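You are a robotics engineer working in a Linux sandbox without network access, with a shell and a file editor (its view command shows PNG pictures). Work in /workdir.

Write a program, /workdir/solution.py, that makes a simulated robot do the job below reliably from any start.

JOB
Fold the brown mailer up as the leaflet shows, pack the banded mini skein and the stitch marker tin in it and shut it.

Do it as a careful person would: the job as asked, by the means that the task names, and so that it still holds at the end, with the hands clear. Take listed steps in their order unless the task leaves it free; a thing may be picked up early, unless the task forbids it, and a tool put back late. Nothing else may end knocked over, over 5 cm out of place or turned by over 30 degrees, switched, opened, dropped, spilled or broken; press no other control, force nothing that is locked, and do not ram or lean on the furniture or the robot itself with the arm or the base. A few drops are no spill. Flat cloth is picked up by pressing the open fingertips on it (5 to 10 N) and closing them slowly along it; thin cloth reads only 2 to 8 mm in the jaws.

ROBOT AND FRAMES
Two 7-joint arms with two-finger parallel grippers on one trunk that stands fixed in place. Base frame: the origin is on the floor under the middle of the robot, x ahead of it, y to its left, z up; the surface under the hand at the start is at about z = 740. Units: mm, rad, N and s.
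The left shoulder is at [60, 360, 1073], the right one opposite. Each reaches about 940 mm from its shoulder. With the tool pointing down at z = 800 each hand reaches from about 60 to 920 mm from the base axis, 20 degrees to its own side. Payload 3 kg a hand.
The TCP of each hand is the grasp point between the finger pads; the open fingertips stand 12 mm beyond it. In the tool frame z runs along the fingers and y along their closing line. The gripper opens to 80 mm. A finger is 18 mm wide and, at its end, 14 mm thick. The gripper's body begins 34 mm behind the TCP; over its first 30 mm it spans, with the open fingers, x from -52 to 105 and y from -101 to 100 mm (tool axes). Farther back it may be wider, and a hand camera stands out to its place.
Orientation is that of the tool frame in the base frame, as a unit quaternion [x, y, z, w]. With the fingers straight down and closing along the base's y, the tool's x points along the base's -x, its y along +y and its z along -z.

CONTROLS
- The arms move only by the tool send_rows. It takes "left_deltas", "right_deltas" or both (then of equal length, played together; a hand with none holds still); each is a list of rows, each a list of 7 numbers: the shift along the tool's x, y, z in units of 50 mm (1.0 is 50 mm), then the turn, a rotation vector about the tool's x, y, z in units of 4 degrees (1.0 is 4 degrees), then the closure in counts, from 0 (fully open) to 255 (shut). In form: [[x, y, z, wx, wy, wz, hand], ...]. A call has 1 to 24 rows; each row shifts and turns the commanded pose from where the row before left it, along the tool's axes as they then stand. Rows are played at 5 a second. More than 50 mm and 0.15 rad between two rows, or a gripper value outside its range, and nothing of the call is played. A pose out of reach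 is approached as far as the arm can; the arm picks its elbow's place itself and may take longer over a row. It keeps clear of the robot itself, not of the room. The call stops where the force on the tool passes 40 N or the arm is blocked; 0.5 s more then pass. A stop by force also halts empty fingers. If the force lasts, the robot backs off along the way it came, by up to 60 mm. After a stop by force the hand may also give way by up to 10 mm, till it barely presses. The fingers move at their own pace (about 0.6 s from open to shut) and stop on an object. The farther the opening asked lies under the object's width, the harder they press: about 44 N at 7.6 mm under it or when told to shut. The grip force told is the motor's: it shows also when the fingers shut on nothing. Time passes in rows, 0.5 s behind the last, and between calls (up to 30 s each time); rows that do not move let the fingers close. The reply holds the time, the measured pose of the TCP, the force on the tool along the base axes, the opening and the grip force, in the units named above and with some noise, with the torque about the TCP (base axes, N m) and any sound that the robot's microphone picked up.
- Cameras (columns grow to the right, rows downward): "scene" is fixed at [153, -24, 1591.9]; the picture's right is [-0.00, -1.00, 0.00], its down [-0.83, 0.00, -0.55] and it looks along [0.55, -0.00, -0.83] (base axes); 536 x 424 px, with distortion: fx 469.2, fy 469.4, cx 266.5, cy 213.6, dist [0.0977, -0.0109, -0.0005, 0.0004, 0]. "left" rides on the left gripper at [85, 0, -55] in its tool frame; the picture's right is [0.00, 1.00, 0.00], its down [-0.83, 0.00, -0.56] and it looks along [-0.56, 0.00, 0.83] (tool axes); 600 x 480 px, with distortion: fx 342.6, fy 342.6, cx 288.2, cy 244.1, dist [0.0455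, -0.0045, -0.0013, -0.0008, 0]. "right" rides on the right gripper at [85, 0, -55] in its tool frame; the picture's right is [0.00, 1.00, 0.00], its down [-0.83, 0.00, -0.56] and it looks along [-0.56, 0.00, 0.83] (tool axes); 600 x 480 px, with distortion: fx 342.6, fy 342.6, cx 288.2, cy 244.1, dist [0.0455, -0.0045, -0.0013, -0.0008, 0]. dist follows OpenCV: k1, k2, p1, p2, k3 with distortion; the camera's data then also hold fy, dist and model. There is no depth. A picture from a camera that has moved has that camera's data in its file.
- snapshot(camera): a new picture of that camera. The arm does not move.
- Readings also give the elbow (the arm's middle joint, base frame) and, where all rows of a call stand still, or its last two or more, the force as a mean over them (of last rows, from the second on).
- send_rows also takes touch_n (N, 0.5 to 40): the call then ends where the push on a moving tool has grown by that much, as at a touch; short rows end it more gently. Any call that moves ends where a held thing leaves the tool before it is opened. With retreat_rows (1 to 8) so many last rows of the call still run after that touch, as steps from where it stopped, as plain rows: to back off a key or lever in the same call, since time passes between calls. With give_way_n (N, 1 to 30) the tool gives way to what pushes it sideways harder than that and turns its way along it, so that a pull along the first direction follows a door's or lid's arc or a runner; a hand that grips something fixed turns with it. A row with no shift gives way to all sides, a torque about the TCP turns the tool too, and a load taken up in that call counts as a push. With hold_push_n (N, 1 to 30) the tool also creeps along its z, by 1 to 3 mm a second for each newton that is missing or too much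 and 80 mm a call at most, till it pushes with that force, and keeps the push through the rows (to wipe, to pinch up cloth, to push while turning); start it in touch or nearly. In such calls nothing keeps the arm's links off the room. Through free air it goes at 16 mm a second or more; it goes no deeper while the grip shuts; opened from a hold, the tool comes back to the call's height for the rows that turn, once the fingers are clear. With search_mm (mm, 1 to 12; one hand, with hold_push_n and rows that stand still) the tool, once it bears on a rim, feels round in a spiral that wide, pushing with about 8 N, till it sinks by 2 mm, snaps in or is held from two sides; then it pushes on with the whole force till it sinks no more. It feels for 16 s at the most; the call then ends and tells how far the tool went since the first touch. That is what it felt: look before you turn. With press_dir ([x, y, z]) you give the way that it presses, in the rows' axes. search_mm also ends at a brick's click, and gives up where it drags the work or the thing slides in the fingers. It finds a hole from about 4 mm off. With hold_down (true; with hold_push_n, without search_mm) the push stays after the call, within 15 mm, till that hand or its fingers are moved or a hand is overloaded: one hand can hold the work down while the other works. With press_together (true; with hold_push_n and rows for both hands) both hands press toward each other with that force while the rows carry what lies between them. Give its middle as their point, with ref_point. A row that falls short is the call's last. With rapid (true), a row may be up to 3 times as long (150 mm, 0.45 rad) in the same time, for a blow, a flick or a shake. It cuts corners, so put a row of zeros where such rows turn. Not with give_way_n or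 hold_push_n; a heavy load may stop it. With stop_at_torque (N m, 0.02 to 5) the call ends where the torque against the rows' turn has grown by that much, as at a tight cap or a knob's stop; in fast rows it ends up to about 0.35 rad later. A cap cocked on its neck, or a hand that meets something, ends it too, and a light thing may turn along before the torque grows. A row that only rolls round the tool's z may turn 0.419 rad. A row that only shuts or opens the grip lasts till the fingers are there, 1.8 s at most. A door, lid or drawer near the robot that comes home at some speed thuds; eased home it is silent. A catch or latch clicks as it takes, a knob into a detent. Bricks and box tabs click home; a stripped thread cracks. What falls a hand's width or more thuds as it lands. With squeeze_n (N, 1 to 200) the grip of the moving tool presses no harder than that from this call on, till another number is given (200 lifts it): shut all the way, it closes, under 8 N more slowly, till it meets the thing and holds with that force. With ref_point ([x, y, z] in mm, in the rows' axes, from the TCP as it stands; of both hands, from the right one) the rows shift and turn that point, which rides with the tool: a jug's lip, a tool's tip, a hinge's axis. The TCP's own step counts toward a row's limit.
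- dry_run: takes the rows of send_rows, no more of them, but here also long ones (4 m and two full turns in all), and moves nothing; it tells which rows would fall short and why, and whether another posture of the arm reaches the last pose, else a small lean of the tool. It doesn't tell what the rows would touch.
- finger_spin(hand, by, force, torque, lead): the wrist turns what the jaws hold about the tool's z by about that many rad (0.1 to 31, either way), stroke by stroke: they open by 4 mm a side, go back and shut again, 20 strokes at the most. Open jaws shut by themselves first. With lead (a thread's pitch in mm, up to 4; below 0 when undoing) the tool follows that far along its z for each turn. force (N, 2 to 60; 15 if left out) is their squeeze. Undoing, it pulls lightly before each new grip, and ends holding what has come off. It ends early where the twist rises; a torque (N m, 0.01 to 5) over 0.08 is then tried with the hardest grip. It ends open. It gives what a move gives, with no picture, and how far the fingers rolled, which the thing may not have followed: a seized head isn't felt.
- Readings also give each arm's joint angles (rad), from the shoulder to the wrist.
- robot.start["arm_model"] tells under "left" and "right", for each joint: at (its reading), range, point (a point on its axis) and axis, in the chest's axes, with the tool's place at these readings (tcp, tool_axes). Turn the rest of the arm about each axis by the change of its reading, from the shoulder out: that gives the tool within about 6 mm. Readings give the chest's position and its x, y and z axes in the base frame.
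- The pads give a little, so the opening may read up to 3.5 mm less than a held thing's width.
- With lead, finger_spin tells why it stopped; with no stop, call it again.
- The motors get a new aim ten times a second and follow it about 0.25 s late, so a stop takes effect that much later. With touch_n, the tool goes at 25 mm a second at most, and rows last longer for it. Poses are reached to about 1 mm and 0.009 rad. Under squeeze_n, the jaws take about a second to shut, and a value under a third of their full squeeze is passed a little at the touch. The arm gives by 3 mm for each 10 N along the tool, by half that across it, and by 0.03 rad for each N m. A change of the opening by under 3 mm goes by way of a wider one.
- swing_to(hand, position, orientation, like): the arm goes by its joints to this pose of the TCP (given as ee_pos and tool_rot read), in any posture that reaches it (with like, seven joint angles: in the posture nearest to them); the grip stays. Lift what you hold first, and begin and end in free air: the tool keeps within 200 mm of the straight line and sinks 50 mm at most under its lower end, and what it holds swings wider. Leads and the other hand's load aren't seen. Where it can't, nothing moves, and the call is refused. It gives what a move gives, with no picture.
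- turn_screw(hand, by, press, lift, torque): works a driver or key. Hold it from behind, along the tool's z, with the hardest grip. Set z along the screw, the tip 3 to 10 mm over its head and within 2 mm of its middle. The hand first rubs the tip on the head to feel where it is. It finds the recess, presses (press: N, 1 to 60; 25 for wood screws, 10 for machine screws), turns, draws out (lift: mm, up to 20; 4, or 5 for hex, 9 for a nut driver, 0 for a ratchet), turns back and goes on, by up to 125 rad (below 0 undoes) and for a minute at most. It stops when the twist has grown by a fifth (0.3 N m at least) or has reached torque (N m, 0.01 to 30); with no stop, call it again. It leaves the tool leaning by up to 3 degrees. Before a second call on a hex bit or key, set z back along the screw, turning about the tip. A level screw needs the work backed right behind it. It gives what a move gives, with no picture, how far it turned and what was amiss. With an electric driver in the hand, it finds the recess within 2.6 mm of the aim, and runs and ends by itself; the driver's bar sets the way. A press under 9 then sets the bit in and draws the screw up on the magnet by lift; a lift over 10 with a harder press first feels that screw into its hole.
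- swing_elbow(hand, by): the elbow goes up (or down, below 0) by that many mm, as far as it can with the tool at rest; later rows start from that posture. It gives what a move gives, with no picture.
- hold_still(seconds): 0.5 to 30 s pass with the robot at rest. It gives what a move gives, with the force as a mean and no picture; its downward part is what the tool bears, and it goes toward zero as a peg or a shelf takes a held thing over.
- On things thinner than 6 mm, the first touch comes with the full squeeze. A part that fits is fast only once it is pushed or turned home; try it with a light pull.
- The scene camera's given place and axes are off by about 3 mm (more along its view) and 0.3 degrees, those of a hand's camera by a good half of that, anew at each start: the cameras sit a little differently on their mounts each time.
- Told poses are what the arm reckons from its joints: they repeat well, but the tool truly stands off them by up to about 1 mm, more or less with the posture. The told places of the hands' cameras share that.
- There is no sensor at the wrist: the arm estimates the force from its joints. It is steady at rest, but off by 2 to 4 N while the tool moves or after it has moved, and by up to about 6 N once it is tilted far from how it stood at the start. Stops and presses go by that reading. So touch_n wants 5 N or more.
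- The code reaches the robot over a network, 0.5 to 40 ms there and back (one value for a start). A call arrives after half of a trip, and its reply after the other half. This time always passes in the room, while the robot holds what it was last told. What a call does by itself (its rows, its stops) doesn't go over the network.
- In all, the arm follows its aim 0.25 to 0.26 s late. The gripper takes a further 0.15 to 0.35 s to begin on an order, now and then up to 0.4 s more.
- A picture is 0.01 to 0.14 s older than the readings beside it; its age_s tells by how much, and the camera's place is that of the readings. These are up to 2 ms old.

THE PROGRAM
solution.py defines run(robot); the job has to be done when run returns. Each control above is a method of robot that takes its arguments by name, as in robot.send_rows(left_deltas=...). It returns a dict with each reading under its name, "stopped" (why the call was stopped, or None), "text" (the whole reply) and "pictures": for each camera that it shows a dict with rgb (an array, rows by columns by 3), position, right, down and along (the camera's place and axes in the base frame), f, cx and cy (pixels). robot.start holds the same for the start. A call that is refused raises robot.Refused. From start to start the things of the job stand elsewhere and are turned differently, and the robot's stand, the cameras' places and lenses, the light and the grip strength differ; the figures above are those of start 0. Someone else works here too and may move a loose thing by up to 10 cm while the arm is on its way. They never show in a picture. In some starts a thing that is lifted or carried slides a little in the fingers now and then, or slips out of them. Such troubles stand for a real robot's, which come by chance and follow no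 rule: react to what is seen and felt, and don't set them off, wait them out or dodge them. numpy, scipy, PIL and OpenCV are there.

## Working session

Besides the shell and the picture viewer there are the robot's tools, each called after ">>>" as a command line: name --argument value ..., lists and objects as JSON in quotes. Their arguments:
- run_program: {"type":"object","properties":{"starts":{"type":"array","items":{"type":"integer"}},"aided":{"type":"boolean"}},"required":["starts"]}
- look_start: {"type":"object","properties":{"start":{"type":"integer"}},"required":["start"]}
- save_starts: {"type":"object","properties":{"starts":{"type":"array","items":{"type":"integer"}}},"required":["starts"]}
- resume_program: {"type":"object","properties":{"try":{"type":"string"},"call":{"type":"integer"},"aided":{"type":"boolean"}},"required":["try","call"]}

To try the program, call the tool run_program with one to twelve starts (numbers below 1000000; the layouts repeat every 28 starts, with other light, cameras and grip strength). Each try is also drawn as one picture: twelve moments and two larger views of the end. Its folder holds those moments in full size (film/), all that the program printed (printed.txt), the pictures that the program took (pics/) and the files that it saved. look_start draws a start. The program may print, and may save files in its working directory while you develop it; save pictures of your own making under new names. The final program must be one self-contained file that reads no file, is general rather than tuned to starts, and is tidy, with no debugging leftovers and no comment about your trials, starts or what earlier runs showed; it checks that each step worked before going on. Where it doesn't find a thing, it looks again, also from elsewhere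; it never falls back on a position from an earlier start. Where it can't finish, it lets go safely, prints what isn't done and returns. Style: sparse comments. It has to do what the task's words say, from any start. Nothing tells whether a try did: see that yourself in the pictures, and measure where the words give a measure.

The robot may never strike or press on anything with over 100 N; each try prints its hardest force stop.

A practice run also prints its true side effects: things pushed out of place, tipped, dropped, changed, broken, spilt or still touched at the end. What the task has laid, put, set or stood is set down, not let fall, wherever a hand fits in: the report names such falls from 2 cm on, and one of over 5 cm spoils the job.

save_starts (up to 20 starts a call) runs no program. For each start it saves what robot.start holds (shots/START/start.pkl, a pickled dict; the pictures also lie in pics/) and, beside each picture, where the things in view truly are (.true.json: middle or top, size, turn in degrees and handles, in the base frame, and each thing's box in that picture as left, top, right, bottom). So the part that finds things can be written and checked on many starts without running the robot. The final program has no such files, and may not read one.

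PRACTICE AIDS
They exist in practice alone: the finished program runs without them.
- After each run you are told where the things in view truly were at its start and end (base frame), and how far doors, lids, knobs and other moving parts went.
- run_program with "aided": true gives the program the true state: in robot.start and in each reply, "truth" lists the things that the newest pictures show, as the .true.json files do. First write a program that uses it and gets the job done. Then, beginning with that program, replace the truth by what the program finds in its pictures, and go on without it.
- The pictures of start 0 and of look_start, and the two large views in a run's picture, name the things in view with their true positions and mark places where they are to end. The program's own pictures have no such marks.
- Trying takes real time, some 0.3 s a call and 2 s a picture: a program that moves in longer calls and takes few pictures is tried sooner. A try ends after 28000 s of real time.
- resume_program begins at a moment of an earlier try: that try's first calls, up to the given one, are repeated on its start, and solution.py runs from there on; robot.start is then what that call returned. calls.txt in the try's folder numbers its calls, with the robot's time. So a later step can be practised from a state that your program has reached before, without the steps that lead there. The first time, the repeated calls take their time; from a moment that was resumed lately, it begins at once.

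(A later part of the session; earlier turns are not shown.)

>>> run_program --starts '[491736,564398,344853,740998,441961,168011,631496,526974,672855,482736]'

```text
start 491736: the program ran to its end; ended at 784 s after 378 calls; force stops 0; side effects: banded mini skein was let fall 3 cm into its place; picture: runs/106_start491736/film.png
truly, at the start (base frame, mm): brown mailer middle [579.0, -9.0, 741.0], turned -148.0 degrees; banded mini skein middle [851.0, 205.0, 752.0], turned 93.0 degrees; brown mailer inside top [581.0, -12.0, 743.0], turned -148.0 degrees; stitch marker tin middle [481.0, -245.0, 749.0], turned -168.0 degrees; brown mailer right lid wing middle [581.0, -212.0, 741.0], turned to 0.0 degrees (shut 90.0, open 0.0); brown mailer right back ear middle [528.0, -142.0, 741.0], turned to 0.0 degrees (shut 90.0, open 0.0); brown mailer right inner wall middle [410.0, -115.0, 741.0], turned to 0.0 degrees (shut 90.0, open 0.0); brown mailer right wall top middle [440.0, -96.0, 741.0], turned to 0.0 degrees (shut 90.0, open 0.0); brown mailer right outer wall middle [471.0, -76.0, 741.0], turned to -0.0 degrees (shut 90.0, open 0.0); brown mailer lid middle [671.0, -155.0, 741.0], turned to -0.0 degrees (shut 90.0, open 0.0); brown mailer back wall middle [626.0, -83.0, 741.0], turned to -0.0 degrees (shut 90.0, open 0.0); brown mailer tuck flap middle [715.0, -225.0, 741.0], turned to -0.0 degrees (shut 90.0, open 0.0); brown mailer right front ear middle [437.0, 4.0, 741.0], turned to -0.0 degrees (shut 90.0, open 0.0); brown mailer left lid wing middle [762.0, -98.0, 741.0], turned to 0.0 degrees (shut 90.0, open 0.0); brown mailer front wall middle [532.0, 65.0, 741.0], turned to 0.0 degrees (shut 90.0, open 0.0); brown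 mailer left back ear middle [721.0, -21.0, 741.0], turned to 0.0 degrees (shut 90.0, open 0.0)
truly, at the end (base frame, mm): brown mailer right wall top middle [475.0, -202.0, 809.0], turned to 88.1 degrees (shut 90.0, open 0.0); brown mailer left wall top middle [506.0, -24.0, 809.0], turned to 89.3 degrees (shut 90.0, open 0.0); brown mailer right front ear middle [444.0, -196.0, 774.0], turned to 89.5 degrees (shut 90.0, open 0.0); brown mailer left front ear middle [475.0, -19.0, 774.0], turned to 89.5 degrees (shut 90.0, open 0.0); brown mailer right lid wing middle [480.0, -193.0, 782.0], turned to 92.9 degrees (shut 90.0, open 0.0); brown mailer right outer wall middle [474.0, -205.0, 775.0], turned to 89.6 degrees (shut 90.0, open 0.0); brown mailer right inner wall middle [476.0, -198.0, 776.0], turned to 91.2 degrees (shut 90.0, open 0.0); brown mailer left lid wing middle [508.0, -34.0, 782.0], turned to 93.6 degrees (shut 90.0, open 0.0); brown mailer left outer wall middle [507.0, -20.0, 775.0], turned to 89.6 degrees (shut 90.0, open 0.0); brown mailer left inner wall middle [505.0, -28.0, 776.0], turned to 90.1 degrees (shut 90.0, open 0.0); brown mailer lid middle [493.0, -113.0, 807.0], turned to 92.8 degrees (shut 90.0, open 0.0); brown mailer tuck flap middle [441.0, -104.0, 775.0], turned to 86.5 degrees (shut 90.0, open 0.0); brown mailer front wall middle [436.0, -103.0, 775.0], turned to 88.2 degrees (shut 90.0, open 0.0); brown mailer back wall middle [544.0, -122.0, 775.0], turned to 89.0 degrees (shut 90.0, open 0.0)
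truly, parts that move: brown mailer right lid wing turns from 90 (shut) to 0 (open) degrees: 0 at the start, -1 to 157.7 on the way, 92.9 at the end; brown mailer right back ear turns from 90 (shut) to 0 (open) degrees: 0 at the start, -1.7 to 141.1 on the way, 89.5 at the end; brown mailer right inner wall turns from 90 (shut) to 0 (open) degrees: 0 at the start, 0 to 132.6 on the way, 91.2 at the end; brown mailer right wall top turns from 90 (shut) to 0 (open) degrees: 0 at the start, -3.9 to 89.8 on the way, 88.1 at the end; brown mailer right outer wall turns from 90 (shut) to 0 (open) degrees: -0 at the start, -0 to 90.5 on the way, 89.6 at the end; brown mailer lid turns from 90 (shut) to 0 (open) degrees: -0 at the start, -17.7 to 92.8 on the way, 92.8 at the end; brown mailer back wall turns from 90 (shut) to 0 (open) degrees: -0 at the start, -0 to 135.7 on the way, 89 at the end; brown mailer tuck flap turns from 90 (shut) to 0 (open) degrees: -0 at the start, -10.2 to 115.2 on the way, 86.5 at the end
The mailer is folded, packed and shut.

start 564398: the program ran to its end; ended at 749 s after 363 calls; force stops 1, the hardest at 40 N; side effects: none; picture: runs/106_start564398/film.png
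truly, at the start (base frame, mm): brown mailer middle [529.0, -101.0, 741.0], turned -166.0 degrees; banded mini skein middle [795.0, 111.0, 752.0], turned -84.0 degrees; brown mailer inside top [530.0, -105.0, 743.0], turned -166.0 degrees; stitch marker tin middle [371.0, -267.0, 749.0], turned -104.0 degrees; brown mailer tuck flap middle [591.0, -349.0, 741.0], turned to -0.0 degrees (shut 90.0, open 0.0); brown mailer lid middle [571.0, -269.0, 741.0], turned to -0.0 degrees (shut 90.0, open 0.0); brown mailer right lid wing middle [468.0, -295.0, 741.0], turned to 0.0 degrees (shut 90.0, open 0.0); brown mailer left lid wing middle [675.0, -243.0, 741.0], turned to 0.0 degrees (shut 90.0, open 0.0); brown mailer back wall middle [551.0, -186.0, 741.0], turned to -0.0 degrees (shut 90.0, open 0.0); brown mailer right back ear middle [440.0, -212.0, 741.0], turned to 0.0 degrees (shut 90.0, open 0.0); brown mailer front wall middle [508.0, -16.0, 741.0], turned to 0.0 degrees (shut 90.0, open 0.0); brown mailer left back ear middle [661.0, -157.0, 741.0], turned to 0.0 degrees (shut 90.0, open 0.0); brown mailer right front ear middle [398.0, -45.0, 741.0], turned to -0.0 degrees (shut 90.0, open 0.0); brown mailer left front ear middle [619.0, 10.0, 741.0], turned to -0.0 degrees (shut 90.0, open 0.0); brown mailer right outer wall middle [406.0, -131.0, 741.0], turned to -0.0 degrees (shut 90.0, open 0.0); brown mailer right wall top middle [370.0, -140.0, 741.0], turned to 0.0 degrees (shut 90.0, open 0.0)
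truly, at the end (base frame, mm): brown mailer right wall top middle [477.0, -242.0, 809.0], turned to 88.8 degrees (shut 90.0, open 0.0); brown mailer left wall top middle [506.0, -64.0, 809.0], turned to 90.0 degrees (shut 90.0, open 0.0); brown mailer right front ear middle [447.0, -237.0, 774.0], turned to 89.5 degrees (shut 90.0, open 0.0); brown mailer left front ear middle [476.0, -59.0, 774.0], turned to 89.5 degrees (shut 90.0, open 0.0); brown mailer right lid wing middle [482.0, -235.0, 782.0], turned to 89.6 degrees (shut 90.0, open 0.0); brown mailer right outer wall middle [476.0, -245.0, 775.0], turned to 89.6 degrees (shut 90.0, open 0.0); brown mailer left lid wing middle [509.0, -74.0, 782.0], turned to 92.7 degrees (shut 90.0, open 0.0); brown mailer left outer wall middle [507.0, -61.0, 775.0], turned to 89.6 degrees (shut 90.0, open 0.0); brown mailer right inner wall middle [478.0, -238.0, 776.0], turned to 90.6 degrees (shut 90.0, open 0.0); brown mailer left inner wall middle [506.0, -68.0, 776.0], turned to 89.3 degrees (shut 90.0, open 0.0); brown mailer lid middle [495.0, -154.0, 807.0], turned to 92.8 degrees (shut 90.0, open 0.0); brown mailer tuck flap middle [442.0, -145.0, 776.0], turned to 86.5 degrees (shut 90.0, open 0.0); brown mailer front wall middle [437.0, -144.0, 775.0], turned to 88.5 degrees (shut 90.0, open 0.0); brown mailer back wall middle [546.0, -162.0, 775.0], turned to 88.6 degrees (shut 90.0, open 0.0)
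truly, parts that move: brown mailer tuck flap turns from 90 (shut) to 0 (open) degrees: -0 at the start, -9.9 to 114.6 on the way, 86.5 at the end; brown mailer lid turns from 90 (shut) to 0 (open) degrees: -0 at the start, -15.9 to 92.8 on the way, 92.8 at the end; brown mailer right lid wing turns from 90 (shut) to 0 (open) degrees: 0 at the start, -1.3 to 159 on the way, 89.6 at the end; brown mailer left lid wing turns from 90 (shut) to 0 (open) degrees: 0 at the start, 0 to 158.2 on the way, 92.7 at the end; brown mailer back wall turns from 90 (shut) to 0 (open) degrees: -0 at the start, -0 to 134.3 on the way, 88.6 at the end; brown mailer right back ear turns from 90 (shut) to 0 (open) degrees: 0 at the start, -0.1 to 141.2 on the way, 89.5 at the end; brown mailer front wall turns from 90 (shut) to 0 (open) degrees: 0 at the start, 0 to 152.7 on the way, 88.5 at the end; brown mailer left back ear turns from 90 (shut) to 0 (open) degrees: 0 at the start, -0.1 to 141.7 on the way, 89.5 at the end
The mailer is folded, packed and shut.

start 344853: the program ran to its end; ended at 770 s after 377 calls; force stops 0; side effects: banded mini skein was let fall 3 cm into its place; picture: runs/106_start344853/film.png
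truly, at the start (base frame, mm): brown mailer middle [569.0, -4.0, 741.0], turned -112.0 degrees; banded mini skein middle [791.0, 233.0, 752.0], turned 112.0 degrees; brown mailer inside top [573.0, -6.0, 743.0], turned -112.0 degrees; stitch marker tin middle [374.0, -194.0, 749.0], turned -20.0 degrees; brown mailer right inner wall middle [494.0, -190.0, 741.0], turned to 0.0 degrees (shut 90.0, open 0.0); brown mailer right wall top middle [508.0, -156.0, 741.0], turned to 0.0 degrees (shut 90.0, open 0.0); brown mailer right outer wall middle [522.0, -122.0, 741.0], turned to -0.0 degrees (shut 90.0, open 0.0); brown mailer left inner wall middle [644.0, 181.0, 741.0], turned to 0.0 degrees (shut 90.0, open 0.0); brown mailer right front ear middle [447.0, -78.0, 741.0], turned to -0.0 degrees (shut 90.0, open 0.0); brown mailer right back ear middle [607.0, -142.0, 741.0], turned to 0.0 degrees (shut 90.0, open 0.0); brown mailer left wall top middle [630.0, 148.0, 741.0], turned to 0.0 degrees (shut 90.0, open 0.0); brown mailer left front ear middle [532.0, 133.0, 741.0], turned to -0.0 degrees (shut 90.0, open 0.0); brown mailer left outer wall middle [616.0, 114.0, 741.0], turned to -0.0 degrees (shut 90.0, open 0.0); brown mailer right lid wing middle [690.0, -168.0, 741.0], turned to 0.0 degrees (shut 90.0, open 0.0); brown mailer front wall middle [488.0, 28.0, 741.0], turned to 0.0 degrees (shut 90.0, open 0.0); brown mailer back wall middle [650.0, -37.0, 741.0], turned to -0.0 degrees (shut 90.0, open 0.0)
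truly, at the end (base frame, mm): brown mailer right wall top middle [477.0, -239.0, 809.0], turned to 89.7 degrees (shut 90.0, open 0.0); brown mailer left wall top middle [509.0, -61.0, 809.0], turned to 89.3 degrees (shut 90.0, open 0.0); brown mailer right lid wing middle [482.0, -230.0, 782.0], turned to 92.4 degrees (shut 90.0, open 0.0); brown mailer right outer wall middle [477.0, -242.0, 775.0], turned to 89.6 degrees (shut 90.0, open 0.0); brown mailer left lid wing middle [511.0, -71.0, 782.0], turned to 92.9 degrees (shut 90.0, open 0.0); brown mailer right inner wall middle [478.0, -235.0, 776.0], turned to 89.7 degrees (shut 90.0, open 0.0); brown mailer left outer wall middle [510.0, -58.0, 775.0], turned to 89.6 degrees (shut 90.0, open 0.0); brown mailer left inner wall middle [508.0, -65.0, 776.0], turned to 90.1 degrees (shut 90.0, open 0.0); brown mailer lid middle [496.0, -150.0, 807.0], turned to 92.6 degrees (shut 90.0, open 0.0); brown mailer tuck flap middle [444.0, -141.0, 776.0], turned to 86.9 degrees (shut 90.0, open 0.0); brown mailer front wall middle [440.0, -140.0, 775.0], turned to 89.5 degrees (shut 90.0, open 0.0); brown mailer back wall middle [547.0, -160.0, 775.0], turned to 88.9 degrees (shut 90.0, open 0.0)
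truly, parts that move: brown mailer right inner wall turns from 90 (shut) to 0 (open) degrees: 0 at the start, 0 to 130.2 on the way, 89.7 at the end; brown mailer right wall top turns from 90 (shut) to 0 (open) degrees: 0 at the start, -4.2 to 90.8 on the way, 89.7 at the end; brown mailer right outer wall turns from 90 (shut) to 0 (open) degrees: -0 at the start, -0 to 90.5 on the way, 89.6 at the end; brown mailer left inner wall turns from 90 (shut) to 0 (open) degrees: 0 at the start, 0 to 114.5 on the way, 90.1 at the end; brown mailer right front ear turns from 90 (shut) to 0 (open) degrees: -0 at the start, -37.3 to 156.9 on the way, 89.5 at the end; brown mailer right back ear turns from 90 (shut) to 0 (open) degrees: 0 at the start, 0 to 140.9 on the way, 89.5 at the end; brown mailer left wall top turns from 90 (shut) to 0 (open) degrees: 0 at the start, -4.1 to 95.8 on the way, 89.3 at the end; brown mailer left front ear turns from 90 (shut) to 0 (open) degrees: -0 at the start, -37.3 to 157.8 on the way, 89.5 at the end
The mailer is folded, packed and shut.

start 740998: the program ran to its end; ended at 746 s after 366 calls; force stops 0; side effects: none; picture: runs/106_start740998/film.png
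truly, at the start (base frame, mm): brown mailer middle [436.0, -5.0, 741.0], turned -104.0 degrees; banded mini skein middle [365.0, 265.0, 752.0], turned 109.0 degrees; brown mailer inside top [439.0, -6.0, 743.0], turned -104.0 degrees; stitch marker tin middle [548.0, -237.0, 749.0], turned 150.0 degrees; brown mailer left inner wall middle [482.0, 189.0, 741.0], turned to 0.0 degrees (shut 90.0, open 0.0); brown mailer left wall top middle [474.0, 154.0, 741.0], turned to 0.0 degrees (shut 90.0, open 0.0); brown mailer right lid wing middle [579.0, -150.0, 741.0], turned to 0.0 degrees (shut 90.0, open 0.0); brown mailer right back ear middle [492.0, -136.0, 741.0], turned to 0.0 degrees (shut 90.0, open 0.0); brown mailer left outer wall middle [465.0, 118.0, 741.0], turned to -0.0 degrees (shut 90.0, open 0.0); brown mailer left front ear middle [379.0, 126.0, 741.0], turned to -0.0 degrees (shut 90.0, open 0.0); brown mailer right inner wall middle [389.0, -200.0, 741.0], turned to 0.0 degrees (shut 90.0, open 0.0); brown mailer right wall top middle [397.0, -165.0, 741.0], turned to 0.0 degrees (shut 90.0, open 0.0); brown mailer left back ear middle [546.0, 85.0, 741.0], turned to 0.0 degrees (shut 90.0, open 0.0); brown mailer right outer wall middle [406.0, -129.0, 741.0], turned to -0.0 degrees (shut 90.0, open 0.0); pink toddler t-shirt middle [430.0, 472.0, 762.0], its own corners (two of the hem, then the upper outer ends) [[486.0, 518.0, 756.0], [483.0, 486.0, 741.0], [427.0, 501.0, 741.0], [484.0, 369.0, 741.0]], the middle of its top edge [396.0, 456.0, 744.0], 23% lying open; brown mailer lid middle [604.0, -46.0, 741.0], turned to -0.0 degrees (shut 90.0, open 0.0)
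truly, at the end (base frame, mm): brown mailer middle [491.0, -155.0, 741.0], turned -101.0 degrees; brown mailer right wall top middle [474.0, -244.0, 808.0], turned to 90.5 degrees (shut 90.0, open 0.0); brown mailer left wall top middle [509.0, -67.0, 809.0], turned to 89.6 degrees (shut 90.0, open 0.0); brown mailer right lid wing middle [479.0, -235.0, 782.0], turned to 92.9 degrees (shut 90.0, open 0.0); brown mailer right outer wall middle [473.0, -247.0, 775.0], turned to 89.6 degrees (shut 90.0, open 0.0); brown mailer right inner wall middle [474.0, -240.0, 776.0], turned to 88.9 degrees (shut 90.0, open 0.0); brown mailer left front ear middle [479.0, -61.0, 774.0], turned to 89.5 degrees (shut 90.0, open 0.0); brown mailer left outer wall middle [510.0, -63.0, 775.0], turned to 89.6 degrees (shut 90.0, open 0.0); brown mailer left lid wing middle [511.0, -76.0, 782.0], turned to 92.5 degrees (shut 90.0, open 0.0); brown mailer left inner wall middle [508.0, -70.0, 776.0], turned to 89.8 degrees (shut 90.0, open 0.0); brown mailer lid middle [494.0, -156.0, 806.0], turned to 93.2 degrees (shut 90.0, open 0.0); brown mailer front wall middle [437.0, -144.0, 775.0], turned to 88.4 degrees (shut 90.0, open 0.0); brown mailer tuck flap middle [442.0, -145.0, 774.0], turned to 86.2 degrees (shut 90.0, open 0.0); brown mailer back wall middle [545.0, -166.0, 775.0], turned to 89.1 degrees (shut 90.0, open 0.0); mailer leaflet middle [843.0, 5.0, 873.0], turned -90.0 degrees
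truly, parts that move: brown mailer left inner wall turns from 90 (shut) to 0 (open) degrees: 0 at the start, 0 to 115.7 on the way, 89.8 at the end; brown mailer left wall top turns from 90 (shut) to 0 (open) degrees: 0 at the start, -3.9 to 97.9 on the way, 89.6 at the end; brown mailer right lid wing turns from 90 (shut) to 0 (open) degrees: 0 at the start, -1.1 to 159 on the way, 92.9 at the end; brown mailer right back ear turns from 90 (shut) to 0 (open) degrees: 0 at the start, -2.2 to 141.2 on the way, 89.5 at the end; brown mailer left outer wall turns from 90 (shut) to 0 (open) degrees: -0 at the start, -0 to 90.4 on the way, 89.6 at the end; brown mailer left front ear turns from 90 (shut) to 0 (open) degrees: -0 at the start, -41.7 to 157.3 on the way, 89.5 at the end; brown mailer right inner wall turns from 90 (shut) to 0 (open) degrees: 0 at the start, 0 to 100.8 on the way, 88.9 at the end; brown mailer right wall top turns from 90 (shut) to 0 (open) degrees: 0 at the start, -3.9 to 97.7 on the way, 90.5 at the end
The mailer is folded, packed and shut.

start 441961: the program ran to its end; ended at 819 s after 395 calls; force stops 0; side effects: none; picture: runs/106_start441961/film.png
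truly, at the start (base frame, mm): brown mailer middle [480.0, 45.0, 741.0], turned 37.0 degrees; banded mini skein middle [624.0, 271.0, 752.0], turned 9.0 degrees; brown mailer inside top [477.0, 48.0, 743.0], turned 37.0 degrees; stitch marker tin middle [420.0, -287.0, 749.0], turned -57.0 degrees; brown mailer right back ear middle [518.0, 182.0, 741.0], turned to 0.0 degrees (shut 90.0, open 0.0); brown mailer right lid wing middle [459.0, 247.0, 741.0], turned to 0.0 degrees (shut 90.0, open 0.0); brown mailer back wall middle [427.0, 114.0, 741.0], turned to -0.0 degrees (shut 90.0, open 0.0); brown mailer right outer wall middle [581.0, 122.0, 741.0], turned to -0.0 degrees (shut 90.0, open 0.0); brown mailer lid middle [375.0, 183.0, 741.0], turned to -0.0 degrees (shut 90.0, open 0.0); brown mailer right wall top middle [610.0, 144.0, 741.0], turned to 0.0 degrees (shut 90.0, open 0.0); brown mailer right inner wall middle [639.0, 166.0, 741.0], turned to 0.0 degrees (shut 90.0, open 0.0); brown mailer tuck flap middle [325.0, 248.0, 741.0], turned to -0.0 degrees (shut 90.0, open 0.0); brown mailer right front ear middle [623.0, 45.0, 741.0], turned to -0.0 degrees (shut 90.0, open 0.0); brown mailer left lid wing middle [290.0, 118.0, 741.0], turned to -0.0 degrees (shut 90.0, open 0.0); brown mailer left back ear middle [337.0, 44.0, 741.0], turned to 0.0 degrees (shut 90.0, open 0.0); brown mailer front wall middle [533.0, -25.0, 741.0], turned to 0.0 degrees (shut 90.0, open 0.0)
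truly, at the end (base frame, mm): brown mailer right wall top middle [476.0, -200.0, 809.0], turned to 88.6 degrees (shut 90.0, open 0.0); brown mailer left wall top middle [507.0, -23.0, 809.0], turned to 89.0 degrees (shut 90.0, open 0.0); brown mailer right outer wall middle [476.0, -204.0, 775.0], turned to 89.6 degrees (shut 90.0, open 0.0); brown mailer right lid wing middle [483.0, -192.0, 782.0], turned to 93.2 degrees (shut 90.0, open 0.0); brown mailer right inner wall middle [477.0, -197.0, 776.0], turned to 90.7 degrees (shut 90.0, open 0.0); brown mailer left outer wall middle [508.0, -19.0, 775.0], turned to 89.6 degrees (shut 90.0, open 0.0); brown mailer left lid wing middle [510.0, -33.0, 782.0], turned to 92.9 degrees (shut 90.0, open 0.0); brown mailer left inner wall middle [507.0, -26.0, 776.0], turned to 90.4 degrees (shut 90.0, open 0.0); brown mailer lid middle [495.0, -112.0, 806.0], turned to 94.3 degrees (shut 90.0, open 0.0); brown mailer front wall middle [438.0, -102.0, 775.0], turned to 89.8 degrees (shut 90.0, open 0.0); brown mailer tuck flap middle [443.0, -103.0, 774.0], turned to 85.1 degrees (shut 90.0, open 0.0); brown mailer back wall middle [546.0, -121.0, 775.0], turned to 88.0 degrees (shut 90.0, open 0.0)
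truly, parts that move: brown mailer right back ear turns from 90 (shut) to 0 (open) degrees: 0 at the start, 0 to 139.4 on the way, 89.5 at the end; brown mailer right lid wing turns from 90 (shut) to 0 (open) degrees: 0 at the start, -1.6 to 160.1 on the way, 93.2 at the end; brown mailer back wall turns from 90 (shut) to 0 (open) degrees: -0 at the start, -0 to 131.5 on the way, 88 at the end; brown mailer right outer wall turns from 90 (shut) to 0 (open) degrees: -0 at the start, -0 to 90.6 on the way, 89.6 at the end; brown mailer lid turns from 90 (shut) to 0 (open) degrees: -0 at the start, -12.5 to 94.3 on the way, 94.3 at the end; brown mailer right wall top turns from 90 (shut) to 0 (open) degrees: 0 at the start, -3.9 to 89.8 on the way, 88.6 at the end; brown mailer right inner wall turns from 90 (shut) to 0 (open) degrees: 0 at the start, 0 to 128.2 on the way, 90.7 at the end; brown mailer tuck flap turns from 90 (shut) to 0 (open) degrees: -0 at the start, -9.8 to 114.9 on the way, 85.1 at the end
The mailer is folded, packed and shut.

start 168011: the program ran to its end; ended at 764 s after 369 calls; force stops 0; side effects: none; picture: runs/106_start168011/film.png
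truly, at the start (base frame, mm): brown mailer middle [601.0, -38.0, 741.0], turned -19.0 degrees; banded mini skein middle [780.0, 256.0, 752.0], turned -46.0 degrees; brown mailer inside top [602.0, -34.0, 743.0], turned -19.0 degrees; stitch marker tin middle [366.0, -315.0, 749.0], turned -62.0 degrees; brown mailer front wall middle [573.0, -120.0, 741.0], turned to 0.0 degrees (shut 90.0, open 0.0); brown mailer right front ear middle [681.0, -156.0, 741.0], turned to -0.0 degrees (shut 90.0, open 0.0); brown mailer left lid wing middle [556.0, 161.0, 741.0], turned to 0.0 degrees (shut 90.0, open 0.0); brown mailer left front ear middle [465.0, -82.0, 741.0], turned to -0.0 degrees (shut 90.0, open 0.0); brown mailer left back ear middle [521.0, 81.0, 741.0], turned to 0.0 degrees (shut 90.0, open 0.0); brown mailer left wall top middle [446.0, 15.0, 741.0], turned to -0.0 degrees (shut 90.0, open 0.0); brown mailer left inner wall middle [412.0, 27.0, 741.0], turned to -0.0 degrees (shut 90.0, open 0.0); brown mailer lid middle [657.0, 126.0, 741.0], turned to -0.0 degrees (shut 90.0, open 0.0); brown mailer left outer wall middle [481.0, 3.0, 741.0], turned to -0.0 degrees (shut 90.0, open 0.0); brown mailer right outer wall middle [721.0, -79.0, 741.0], turned to -0.0 degrees (shut 90.0, open 0.0); brown mailer tuck flap middle [684.0, 204.0, 741.0], turned to -0.0 degrees (shut 90.0, open 0.0); brown mailer back wall middle [629.0, 45.0, 741.0], turned to -0.0 degrees (shut 90.0, open 0.0)
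truly, at the end (base frame, mm): brown mailer right wall top middle [477.0, -243.0, 809.0], turned to 89.6 degrees (shut 90.0, open 0.0); brown mailer left wall top middle [506.0, -64.0, 809.0], turned to 88.8 degrees (shut 90.0, open 0.0); brown mailer right lid wing middle [483.0, -234.0, 782.0], turned to 92.9 degrees (shut 90.0, open 0.0); brown mailer right outer wall middle [477.0, -246.0, 775.0], turned to 89.6 degrees (shut 90.0, open 0.0); brown mailer right inner wall middle [478.0, -239.0, 776.0], turned to 89.8 degrees (shut 90.0, open 0.0); brown mailer left outer wall middle [507.0, -61.0, 775.0], turned to 89.6 degrees (shut 90.0, open 0.0); brown mailer left lid wing middle [509.0, -75.0, 782.0], turned to 93.9 degrees (shut 90.0, open 0.0); brown mailer left inner wall middle [505.0, -68.0, 776.0], turned to 90.6 degrees (shut 90.0, open 0.0); brown mailer lid middle [495.0, -154.0, 807.0], turned to 93.6 degrees (shut 90.0, open 0.0); brown mailer front wall middle [438.0, -145.0, 775.0], turned to 90.0 degrees (shut 90.0, open 0.0); brown mailer tuck flap middle [442.0, -146.0, 775.0], turned to 85.8 degrees (shut 90.0, open 0.0); brown mailer back wall middle [546.0, -162.0, 775.0], turned to 88.5 degrees (shut 90.0, open 0.0)
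truly, parts that move: brown mailer front wall turns from 90 (shut) to 0 (open) degrees: 0 at the start, 0 to 152.1 on the way, 90 at the end; brown mailer right front ear turns from 90 (shut) to 0 (open) degrees: -0 at the start, -43.4 to 156.6 on the way, 89.5 at the end; brown mailer left lid wing turns from 90 (shut) to 0 (open) degrees: 0 at the start, 0 to 160.1 on the way, 93.9 at the end; brown mailer left front ear turns from 90 (shut) to 0 (open) degrees: -0 at the start, -43.4 to 157 on the way, 89.5 at the end; brown mailer left back ear turns from 90 (shut) to 0 (open) degrees: 0 at the start, 0 to 141.6 on the way, 89.5 at the end; brown mailer left wall top turns from 90 (shut) to 0 (open) degrees: -0 at the start, -4.1 to 89.8 on the way, 88.8 at the end; brown mailer left inner wall turns from 90 (shut) to 0 (open) degrees: -0 at the start, -0 to 127.6 on the way, 90.6 at the end; brown mailer lid turns from 90 (shut) to 0 (open) degrees: -0 at the start, -14 to 93.6 on the way, 93.6 at the end
The mailer is folded, packed and shut.

start 631496: the program ran to its end; ended at 754 s after 369 calls; force stops 0; side effects: none; picture: runs/106_start631496/film.png
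truly, at the start (base frame, mm): brown mailer middle [485.0, 24.0, 741.0], turned -131.0 degrees; banded mini skein middle [382.0, 272.0, 752.0], turned 139.0 degrees; brown mailer inside top [488.0, 21.0, 743.0], turned -131.0 degrees; stitch marker tin middle [431.0, -263.0, 749.0], turned -127.0 degrees; brown mailer left front ear middle [493.0, 166.0, 741.0], turned to -0.0 degrees (shut 90.0, open 0.0); brown mailer right lid wing middle [547.0, -170.0, 741.0], turned to 0.0 degrees (shut 90.0, open 0.0); brown mailer right back ear middle [476.0, -119.0, 741.0], turned to 0.0 degrees (shut 90.0, open 0.0); brown mailer left inner wall middle [615.0, 176.0, 741.0], turned to 0.0 degrees (shut 90.0, open 0.0); brown mailer left wall top middle [591.0, 148.0, 741.0], turned to 0.0 degrees (shut 90.0, open 0.0); brown mailer left outer wall middle [567.0, 120.0, 741.0], turned to -0.0 degrees (shut 90.0, open 0.0); brown mailer lid middle [616.0, -89.0, 741.0], turned to -0.0 degrees (shut 90.0, open 0.0); brown mailer right wall top middle [378.0, -101.0, 741.0], turned to 0.0 degrees (shut 90.0, open 0.0); brown mailer right outer wall middle [402.0, -73.0, 741.0], turned to -0.0 degrees (shut 90.0, open 0.0); brown mailer back wall middle [551.0, -33.0, 741.0], turned to -0.0 degrees (shut 90.0, open 0.0); brown mailer right inner wall middle [355.0, -128.0, 741.0], turned to 0.0 degrees (shut 90.0, open 0.0); brown mailer tuck flap middle [679.0, -143.0, 741.0], turned to -0.0 degrees (shut 90.0, open 0.0)
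truly, at the end (base frame, mm): brown mailer right wall top middle [479.0, -163.0, 809.0], turned to 89.8 degrees (shut 90.0, open 0.0); brown mailer left wall top middle [511.0, 14.0, 809.0], turned to 89.4 degrees (shut 90.0, open 0.0); brown mailer right lid wing middle [483.0, -155.0, 782.0], turned to 92.0 degrees (shut 90.0, open 0.0); brown mailer right outer wall middle [478.0, -167.0, 775.0], turned to 89.6 degrees (shut 90.0, open 0.0); brown mailer right inner wall middle [480.0, -160.0, 776.0], turned to 89.6 degrees (shut 90.0, open 0.0); brown mailer left lid wing middle [512.0, 5.0, 782.0], turned to 92.4 degrees (shut 90.0, open 0.0); brown mailer left outer wall middle [512.0, 18.0, 775.0], turned to 89.6 degrees (shut 90.0, open 0.0); brown mailer left inner wall middle [510.0, 10.0, 776.0], turned to 90.0 degrees (shut 90.0, open 0.0); brown mailer lid middle [496.0, -75.0, 807.0], turned to 91.5 degrees (shut 90.0, open 0.0); brown mailer tuck flap middle [445.0, -65.0, 775.0], turned to 88.1 degrees (shut 90.0, open 0.0); brown mailer front wall middle [442.0, -65.0, 775.0], turned to 89.8 degrees (shut 90.0, open 0.0); brown mailer back wall middle [548.0, -84.0, 775.0], turned to 90.3 degrees (shut 90.0, open 0.0); mailer leaflet middle [857.0, 48.0, 873.0], turned -90.0 degrees
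truly, parts that move: brown mailer left front ear turns from 90 (shut) to 0 (open) degrees: -0 at the start, -42.4 to 157.3 on the way, 89.5 at the end; brown mailer right lid wing turns from 90 (shut) to 0 (open) degrees: 0 at the start, -1.4 to 157.8 on the way, 92 at the end; brown mailer right back ear turns from 90 (shut) to 0 (open) degrees: 0 at the start, 0 to 140.3 on the way, 89.5 at the end; brown mailer left inner wall turns from 90 (shut) to 0 (open) degrees: 0 at the start, 0 to 114.4 on the way, 90 at the end; brown mailer left wall top turns from 90 (shut) to 0 (open) degrees: 0 at the start, -4.1 to 94.8 on the way, 89.4 at the end; brown mailer left outer wall turns from 90 (shut) to 0 (open) degrees: -0 at the start, -0 to 90.4 on the way, 89.6 at the end; brown mailer lid turns from 90 (shut) to 0 (open) degrees: -0 at the start, -12.5 to 91.5 on the way, 91.5 at the end; brown mailer right wall top turns from 90 (shut) to 0 (open) degrees: 0 at the start, -4 to 91.3 on the way, 89.8 at the end
The mailer is folded, packed and shut.

start 526974: the program ran to its end; ended at 761 s after 368 calls; force stops 0; side effects: none; picture: runs/106_start526974/film.png
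truly, at the start (base frame, mm): brown mailer middle [610.0, -8.0, 741.0], turned -137.0 degrees; banded mini skein middle [751.0, 282.0, 752.0], turned -16.0 degrees; brown mailer inside top [613.0, -11.0, 743.0], turned -137.0 degrees; stitch marker tin middle [561.0, -300.0, 749.0], turned -149.0 degrees; brown mailer right lid wing middle [650.0, -208.0, 741.0], turned to 0.0 degrees (shut 90.0, open 0.0); brown mailer right back ear middle [585.0, -149.0, 741.0], turned to 0.0 degrees (shut 90.0, open 0.0); brown mailer right wall top middle [490.0, -120.0, 741.0], turned to -0.0 degrees (shut 90.0, open 0.0); brown mailer right inner wall middle [464.0, -144.0, 741.0], turned to 0.0 degrees (shut 90.0, open 0.0); brown mailer right outer wall middle [517.0, -95.0, 741.0], turned to -0.0 degrees (shut 90.0, open 0.0); brown mailer lid middle [728.0, -135.0, 741.0], turned to -0.0 degrees (shut 90.0, open 0.0); brown mailer back wall middle [670.0, -72.0, 741.0], turned to -0.0 degrees (shut 90.0, open 0.0); brown mailer left front ear middle [635.0, 132.0, 741.0], turned to -0.0 degrees (shut 90.0, open 0.0); brown mailer tuck flap middle [784.0, -195.0, 741.0], turned to -0.0 degrees (shut 90.0, open 0.0); brown mailer front wall middle [551.0, 56.0, 741.0], turned to 0.0 degrees (shut 90.0, open 0.0); brown mailer right front ear middle [468.0, -23.0, 741.0], turned to -0.0 degrees (shut 90.0, open 0.0); brown mailer left outer wall middle [703.0, 78.0, 741.0], turned to -0.0 degrees (shut 90.0, open 0.0)
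truly, at the end (base frame, mm): brown mailer right wall top middle [499.0, -200.0, 809.0], turned to 88.6 degrees (shut 90.0, open 0.0); brown mailer left wall top middle [530.0, -22.0, 809.0], turned to 89.3 degrees (shut 90.0, open 0.0); brown mailer right front ear middle [468.0, -195.0, 774.0], turned to 89.5 degrees (shut 90.0, open 0.0); brown mailer right lid wing middle [504.0, -192.0, 782.0], turned to 91.5 degrees (shut 90.0, open 0.0); brown mailer left front ear middle [499.0, -17.0, 774.0], turned to 89.5 degrees (shut 90.0, open 0.0); brown mailer right outer wall middle [498.0, -203.0, 775.0], turned to 89.6 degrees (shut 90.0, open 0.0); brown mailer right inner wall middle [499.0, -196.0, 776.0], turned to 90.8 degrees (shut 90.0, open 0.0); brown mailer left lid wing middle [531.0, -32.0, 782.0], turned to 92.9 degrees (shut 90.0, open 0.0); brown mailer left outer wall middle [530.0, -19.0, 775.0], turned to 89.6 degrees (shut 90.0, open 0.0); brown mailer left inner wall middle [529.0, -26.0, 776.0], turned to 90.1 degrees (shut 90.0, open 0.0); brown mailer lid middle [517.0, -112.0, 807.0], turned to 92.6 degrees (shut 90.0, open 0.0); brown mailer tuck flap middle [465.0, -102.0, 775.0], turned to 86.8 degrees (shut 90.0, open 0.0); brown mailer front wall middle [460.0, -102.0, 775.0], turned to 88.5 degrees (shut 90.0, open 0.0); brown mailer back wall middle [568.0, -121.0, 775.0], turned to 89.2 degrees (shut 90.0, open 0.0)
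truly, parts that move: brown mailer right lid wing turns from 90 (shut) to 0 (open) degrees: 0 at the start, -1.2 to 156.3 on the way, 91.5 at the end; brown mailer right back ear turns from 90 (shut) to 0 (open) degrees: 0 at the start, 0 to 138.2 on the way, 89.5 at the end; brown mailer right wall top turns from 90 (shut) to 0 (open) degrees: -0 at the start, -4.1 to 90.3 on the way, 88.6 at the end; brown mailer right inner wall turns from 90 (shut) to 0 (open) degrees: 0 at the start, 0 to 130.7 on the way, 90.8 at the end; brown mailer right outer wall turns from 90 (shut) to 0 (open) degrees: -0 at the start, -0 to 90.5 on the way, 89.6 at the end; brown mailer lid turns from 90 (shut) to 0 (open) degrees: -0 at the start, -13.5 to 92.6 on the way, 92.6 at the end; brown mailer back wall turns from 90 (shut) to 0 (open) degrees: -0 at the start, -0 to 132.6 on the way, 89.2 at the end; brown mailer left front ear turns from 90 (shut) to 0 (open) degrees: -0 at the start, -40.3 to 157 on the way, 89.5 at the end
The mailer is folded, packed and shut.

start 672855: the program ran to its end; ended at 794 s after 386 calls; force stops 0; side effects: none; picture: runs/106_start672855/film.png
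truly, at the start (base frame, mm): brown mailer middle [569.0, -26.0, 741.0], turned -132.0 degrees; banded mini skein middle [824.0, 67.0, 752.0], turned -109.0 degrees; brown mailer inside top [572.0, -29.0, 743.0], turned -132.0 degrees; stitch marker tin middle [532.0, -251.0, 749.0], turned -83.0 degrees; brown mailer left front ear middle [582.0, 116.0, 741.0], turned to -0.0 degrees (shut 90.0, open 0.0); brown mailer front wall middle [505.0, 33.0, 741.0], turned to 0.0 degrees (shut 90.0, open 0.0); brown mailer right lid wing middle [625.0, -222.0, 741.0], turned to 0.0 degrees (shut 90.0, open 0.0); brown mailer left outer wall middle [655.0, 68.0, 741.0], turned to -0.0 degrees (shut 90.0, open 0.0); brown mailer right back ear middle [556.0, -168.0, 741.0], turned to 0.0 degrees (shut 90.0, open 0.0); brown mailer left wall top middle [679.0, 95.0, 741.0], turned to 0.0 degrees (shut 90.0, open 0.0); brown mailer left inner wall middle [704.0, 122.0, 741.0], turned to 0.0 degrees (shut 90.0, open 0.0); brown mailer right inner wall middle [434.0, -174.0, 741.0], turned to 0.0 degrees (shut 90.0, open 0.0); brown mailer right wall top middle [459.0, -147.0, 741.0], turned to 0.0 degrees (shut 90.0, open 0.0); brown mailer right front ear middle [429.0, -52.0, 741.0], turned to -0.0 degrees (shut 90.0, open 0.0); brown mailer right outer wall middle [484.0, -120.0, 741.0], turned to -0.0 degrees (shut 90.0, open 0.0); brown mailer lid middle [697.0, -143.0, 741.0], turned to -0.0 degrees (shut 90.0, open 0.0)
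truly, at the end (base frame, mm): brown mailer right wall top middle [477.0, -242.0, 809.0], turned to 89.4 degrees (shut 90.0, open 0.0); brown mailer left wall top middle [509.0, -64.0, 809.0], turned to 88.7 degrees (shut 90.0, open 0.0); brown mailer right front ear middle [448.0, -236.0, 774.0], turned to 89.5 degrees (shut 90.0, open 0.0); brown mailer right lid wing middle [482.0, -233.0, 782.0], turned to 92.3 degrees (shut 90.0, open 0.0); brown mailer right outer wall middle [477.0, -245.0, 775.0], turned to 89.6 degrees (shut 90.0, open 0.0); brown mailer right inner wall middle [478.0, -238.0, 776.0], turned to 90.0 degrees (shut 90.0, open 0.0); brown mailer left lid wing middle [511.0, -74.0, 782.0], turned to 91.5 degrees (shut 90.0, open 0.0); brown mailer left outer wall middle [510.0, -61.0, 775.0], turned to 89.6 degrees (shut 90.0, open 0.0); brown mailer left inner wall middle [509.0, -68.0, 776.0], turned to 90.7 degrees (shut 90.0, open 0.0); brown mailer lid middle [495.0, -153.0, 807.0], turned to 92.4 degrees (shut 90.0, open 0.0); brown mailer front wall middle [440.0, -144.0, 775.0], turned to 89.8 degrees (shut 90.0, open 0.0); brown mailer tuck flap middle [444.0, -144.0, 775.0], turned to 87.1 degrees (shut 90.0, open 0.0); brown mailer back wall middle [547.0, -163.0, 775.0], turned to 89.7 degrees (shut 90.0, open 0.0)
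truly, parts that move: brown mailer left front ear turns from 90 (shut) to 0 (open) degrees: -0 at the start, -39.8 to 157.5 on the way, 89.5 at the end; brown mailer front wall turns from 90 (shut) to 0 (open) degrees: 0 at the start, -0.1 to 151.2 on the way, 89.8 at the end; brown mailer right lid wing turns from 90 (shut) to 0 (open) degrees: 0 at the start, -1.2 to 157.9 on the way, 92.3 at the end; brown mailer left outer wall turns from 90 (shut) to 0 (open) degrees: -0 at the start, -0.1 to 90.5 on the way, 89.6 at the end; brown mailer right back ear turns from 90 (shut) to 0 (open) degrees: 0 at the start, 0 to 141.2 on the way, 89.5 at the end; brown mailer left wall top turns from 90 (shut) to 0 (open) degrees: 0 at the start, -2.4 to 90.1 on the way, 88.7 at the end; brown mailer left inner wall turns from 90 (shut) to 0 (open) degrees: 0 at the start, 0 to 124.6 on the way, 90.7 at the end; brown mailer right inner wall turns from 90 (shut) to 0 (open) degrees: 0 at the start, 0 to 113.6 on the way, 90 at the end
The mailer is folded, packed and shut.

start 482736: the program ran to its end; ended at 737 s after 361 calls; force stops 0; side effects: none; picture: runs/106_start482736/film.png
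truly, at the start (base frame, mm): brown mailer middle [601.0, -8.0, 741.0], turned -145.0 degrees; banded mini skein middle [797.0, 259.0, 752.0], turned 124.0 degrees; brown mailer inside top [603.0, -11.0, 743.0], turned -145.0 degrees; stitch marker tin middle [421.0, -228.0, 749.0], turned -130.0 degrees; brown mailer right lid wing middle [611.0, -211.0, 741.0], turned to 0.0 degrees (shut 90.0, open 0.0); brown mailer right back ear middle [556.0, -143.0, 741.0], turned to 0.0 degrees (shut 90.0, open 0.0); brown mailer lid middle [699.0, -151.0, 741.0], turned to -0.0 degrees (shut 90.0, open 0.0); brown mailer right wall top middle [466.0, -101.0, 741.0], turned to 0.0 degrees (shut 90.0, open 0.0); brown mailer right outer wall middle [496.0, -80.0, 741.0], turned to -0.0 degrees (shut 90.0, open 0.0); brown mailer right inner wall middle [436.0, -122.0, 741.0], turned to 0.0 degrees (shut 90.0, open 0.0); brown mailer back wall middle [650.0, -80.0, 741.0], turned to -0.0 degrees (shut 90.0, open 0.0); brown mailer left front ear middle [645.0, 128.0, 741.0], turned to -0.0 degrees (shut 90.0, open 0.0); brown mailer tuck flap middle [746.0, -218.0, 741.0], turned to -0.0 degrees (shut 90.0, open 0.0); brown mailer front wall middle [551.0, 64.0, 741.0], turned to 0.0 degrees (shut 90.0, open 0.0); brown mailer right front ear middle [458.0, -2.0, 741.0], turned to -0.0 degrees (shut 90.0, open 0.0); brown mailer left inner wall middle [765.0, 106.0, 741.0], turned to 0.0 degrees (shut 90.0, open 0.0)
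truly, at the end (base frame, mm): brown mailer right wall top middle [480.0, -243.0, 809.0], turned to 90.3 degrees (shut 90.0, open 0.0); brown mailer left wall top middle [512.0, -65.0, 809.0], turned to 89.7 degrees (shut 90.0, open 0.0); brown mailer right lid wing middle [483.0, -234.0, 782.0], turned to 91.9 degrees (shut 90.0, open 0.0); brown mailer right outer wall middle [480.0, -246.0, 775.0], turned to 89.6 degrees (shut 90.0, open 0.0); brown mailer left lid wing middle [512.0, -74.0, 782.0], turned to 92.6 degrees (shut 90.0, open 0.0); brown mailer right inner wall middle [481.0, -239.0, 776.0], turned to 89.1 degrees (shut 90.0, open 0.0); brown mailer left outer wall middle [513.0, -62.0, 775.0], turned to 89.6 degrees (shut 90.0, open 0.0); brown mailer left inner wall middle [512.0, -69.0, 776.0], turned to 89.7 degrees (shut 90.0, open 0.0); brown mailer lid middle [497.0, -154.0, 807.0], turned to 91.2 degrees (shut 90.0, open 0.0); brown mailer front wall middle [443.0, -144.0, 775.0], turned to 89.6 degrees (shut 90.0, open 0.0); brown mailer tuck flap middle [446.0, -145.0, 775.0], turned to 88.4 degrees (shut 90.0, open 0.0); brown mailer back wall middle [549.0, -163.0, 775.0], turned to 90.7 degrees (shut 90.0, open 0.0)
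truly, parts that move: brown mailer right lid wing turns from 90 (shut) to 0 (open) degrees: 0 at the start, -0.8 to 157.6 on the way, 91.9 at the end; brown mailer right back ear turns from 90 (shut) to 0 (open) degrees: 0 at the start, 0 to 139.2 on the way, 89.5 at the end; brown mailer lid turns from 90 (shut) to 0 (open) degrees: -0 at the start, -13.8 to 91.2 on the way, 91.2 at the end; brown mailer right wall top turns from 90 (shut) to 0 (open) degrees: 0 at the start, -3.9 to 92.9 on the way, 90.3 at the end; brown mailer right outer wall turns from 90 (shut) to 0 (open) degrees: -0 at the start, -0 to 90.8 on the way, 89.6 at the end; brown mailer right inner wall turns from 90 (shut) to 0 (open) degrees: 0 at the start, 0 to 107.2 on the way, 89.1 at the end; brown mailer back wall turns from 90 (shut) to 0 (open) degrees: -0 at the start, -0 to 132.6 on the way, 90.7 at the end; brown mailer left front ear turns from 90 (shut) to 0 (open) degrees: -0 at the start, -42.2 to 158.6 on the way, 89.5 at the end
The mailer is folded, packed and shut.
```

View /workdir/runs/106_start491736/film.png

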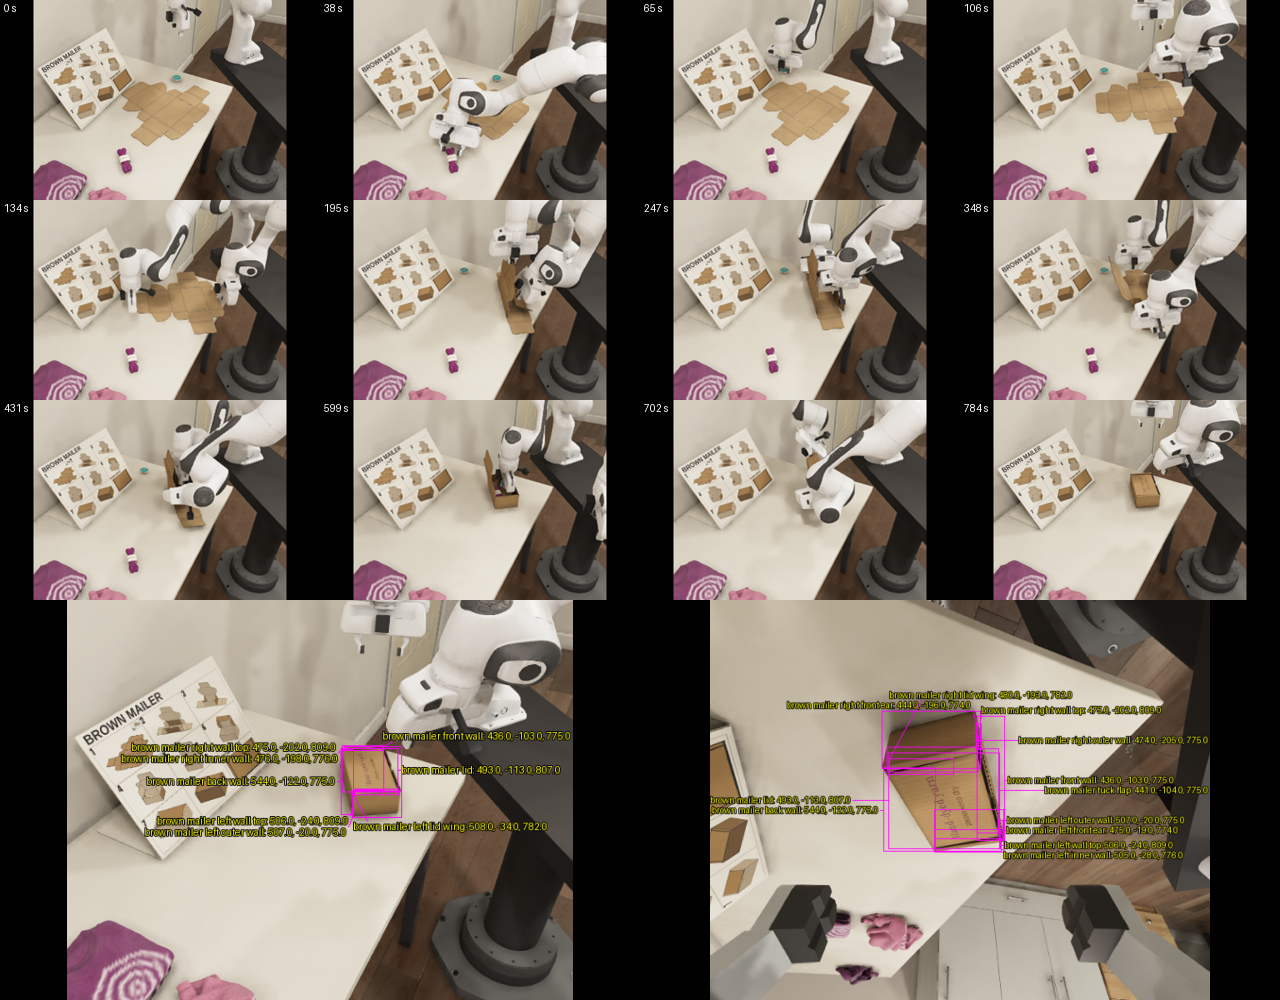

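```bash
cd /workdir; ls runs/106_start491736/pics | grep png | tail -16; ls runs/106_start491736/film; grep -n -i "force" runs/106_start564398/calls.txt | head
```

```text
304_left.png
308_left.png
315_right.png
330_left.png
331_right.png
335_right.png
339_right.png
344_left.png
360_left.png
361_right.png
389_left.png
390_right.png
415_left.png
416_right.png
428_left.png
429_right.png
00_0s.png
01_38s.png
02_65s.png
03_106s.png
04_134s.png
05_195s.png
06_247s.png
07_348s.png
08_431s.png
09_599s.png
10_702s.png
11_784s.png
```

```bash
cd /workdir; cat > dev/mont2.py <<'E'
import glob,sys
from PIL import Image, ImageDraw
runs=sorted(glob.glob('/workdir/runs/%s_start*'%sys.argv[1]))
W,H=300,240
n=len(runs); cols=5 if n<=10 else 6; rows=(n+cols-1)//cols
im=Image.new('RGB',(W*cols,H*2*rows))
for i,r in enumerate(runs):
    p=sorted(glob.glob(r+'/pics/*.png'))
    a,b=[Image.open(f).convert('RGB').crop((150,40,450,400)).resize((W//2*1,int(H*.75))) for f in p[-8:-6]]
    x,y=i%cols*W,i//cols*2*H
    a,b=[Image.open(f).convert('RGB').crop((200,60,400,380)).resize((W//2,H)) for f in p[-8:-6]]
    im.paste(a,(x,y)); im.paste(b,(x+W//2,y))
    im.paste(Image.open(sorted(glob.glob(r+'/film/*.png'))[-1]).convert('RGB').resize((W,H)),(x,y+H))
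    ImageDraw.Draw(im).text((x+3,y+H+3),r.split('start')[1],fill=(255,0,0))
im.save('/workdir/dev/check_%s.png'%sys.argv[1])
E
python3 dev/mont2.py 106; head -5 runs/106_start564398/calls.txt; grep -i "stop" runs/106_start564398/calls.txt | cut -c1-200 | head -20
```

```text
1 2.9 s send_rows
2 2.9 s snapshot
3 3.0 s snapshot
4 5.7 s send_rows
5 5.7 s snapshot
```

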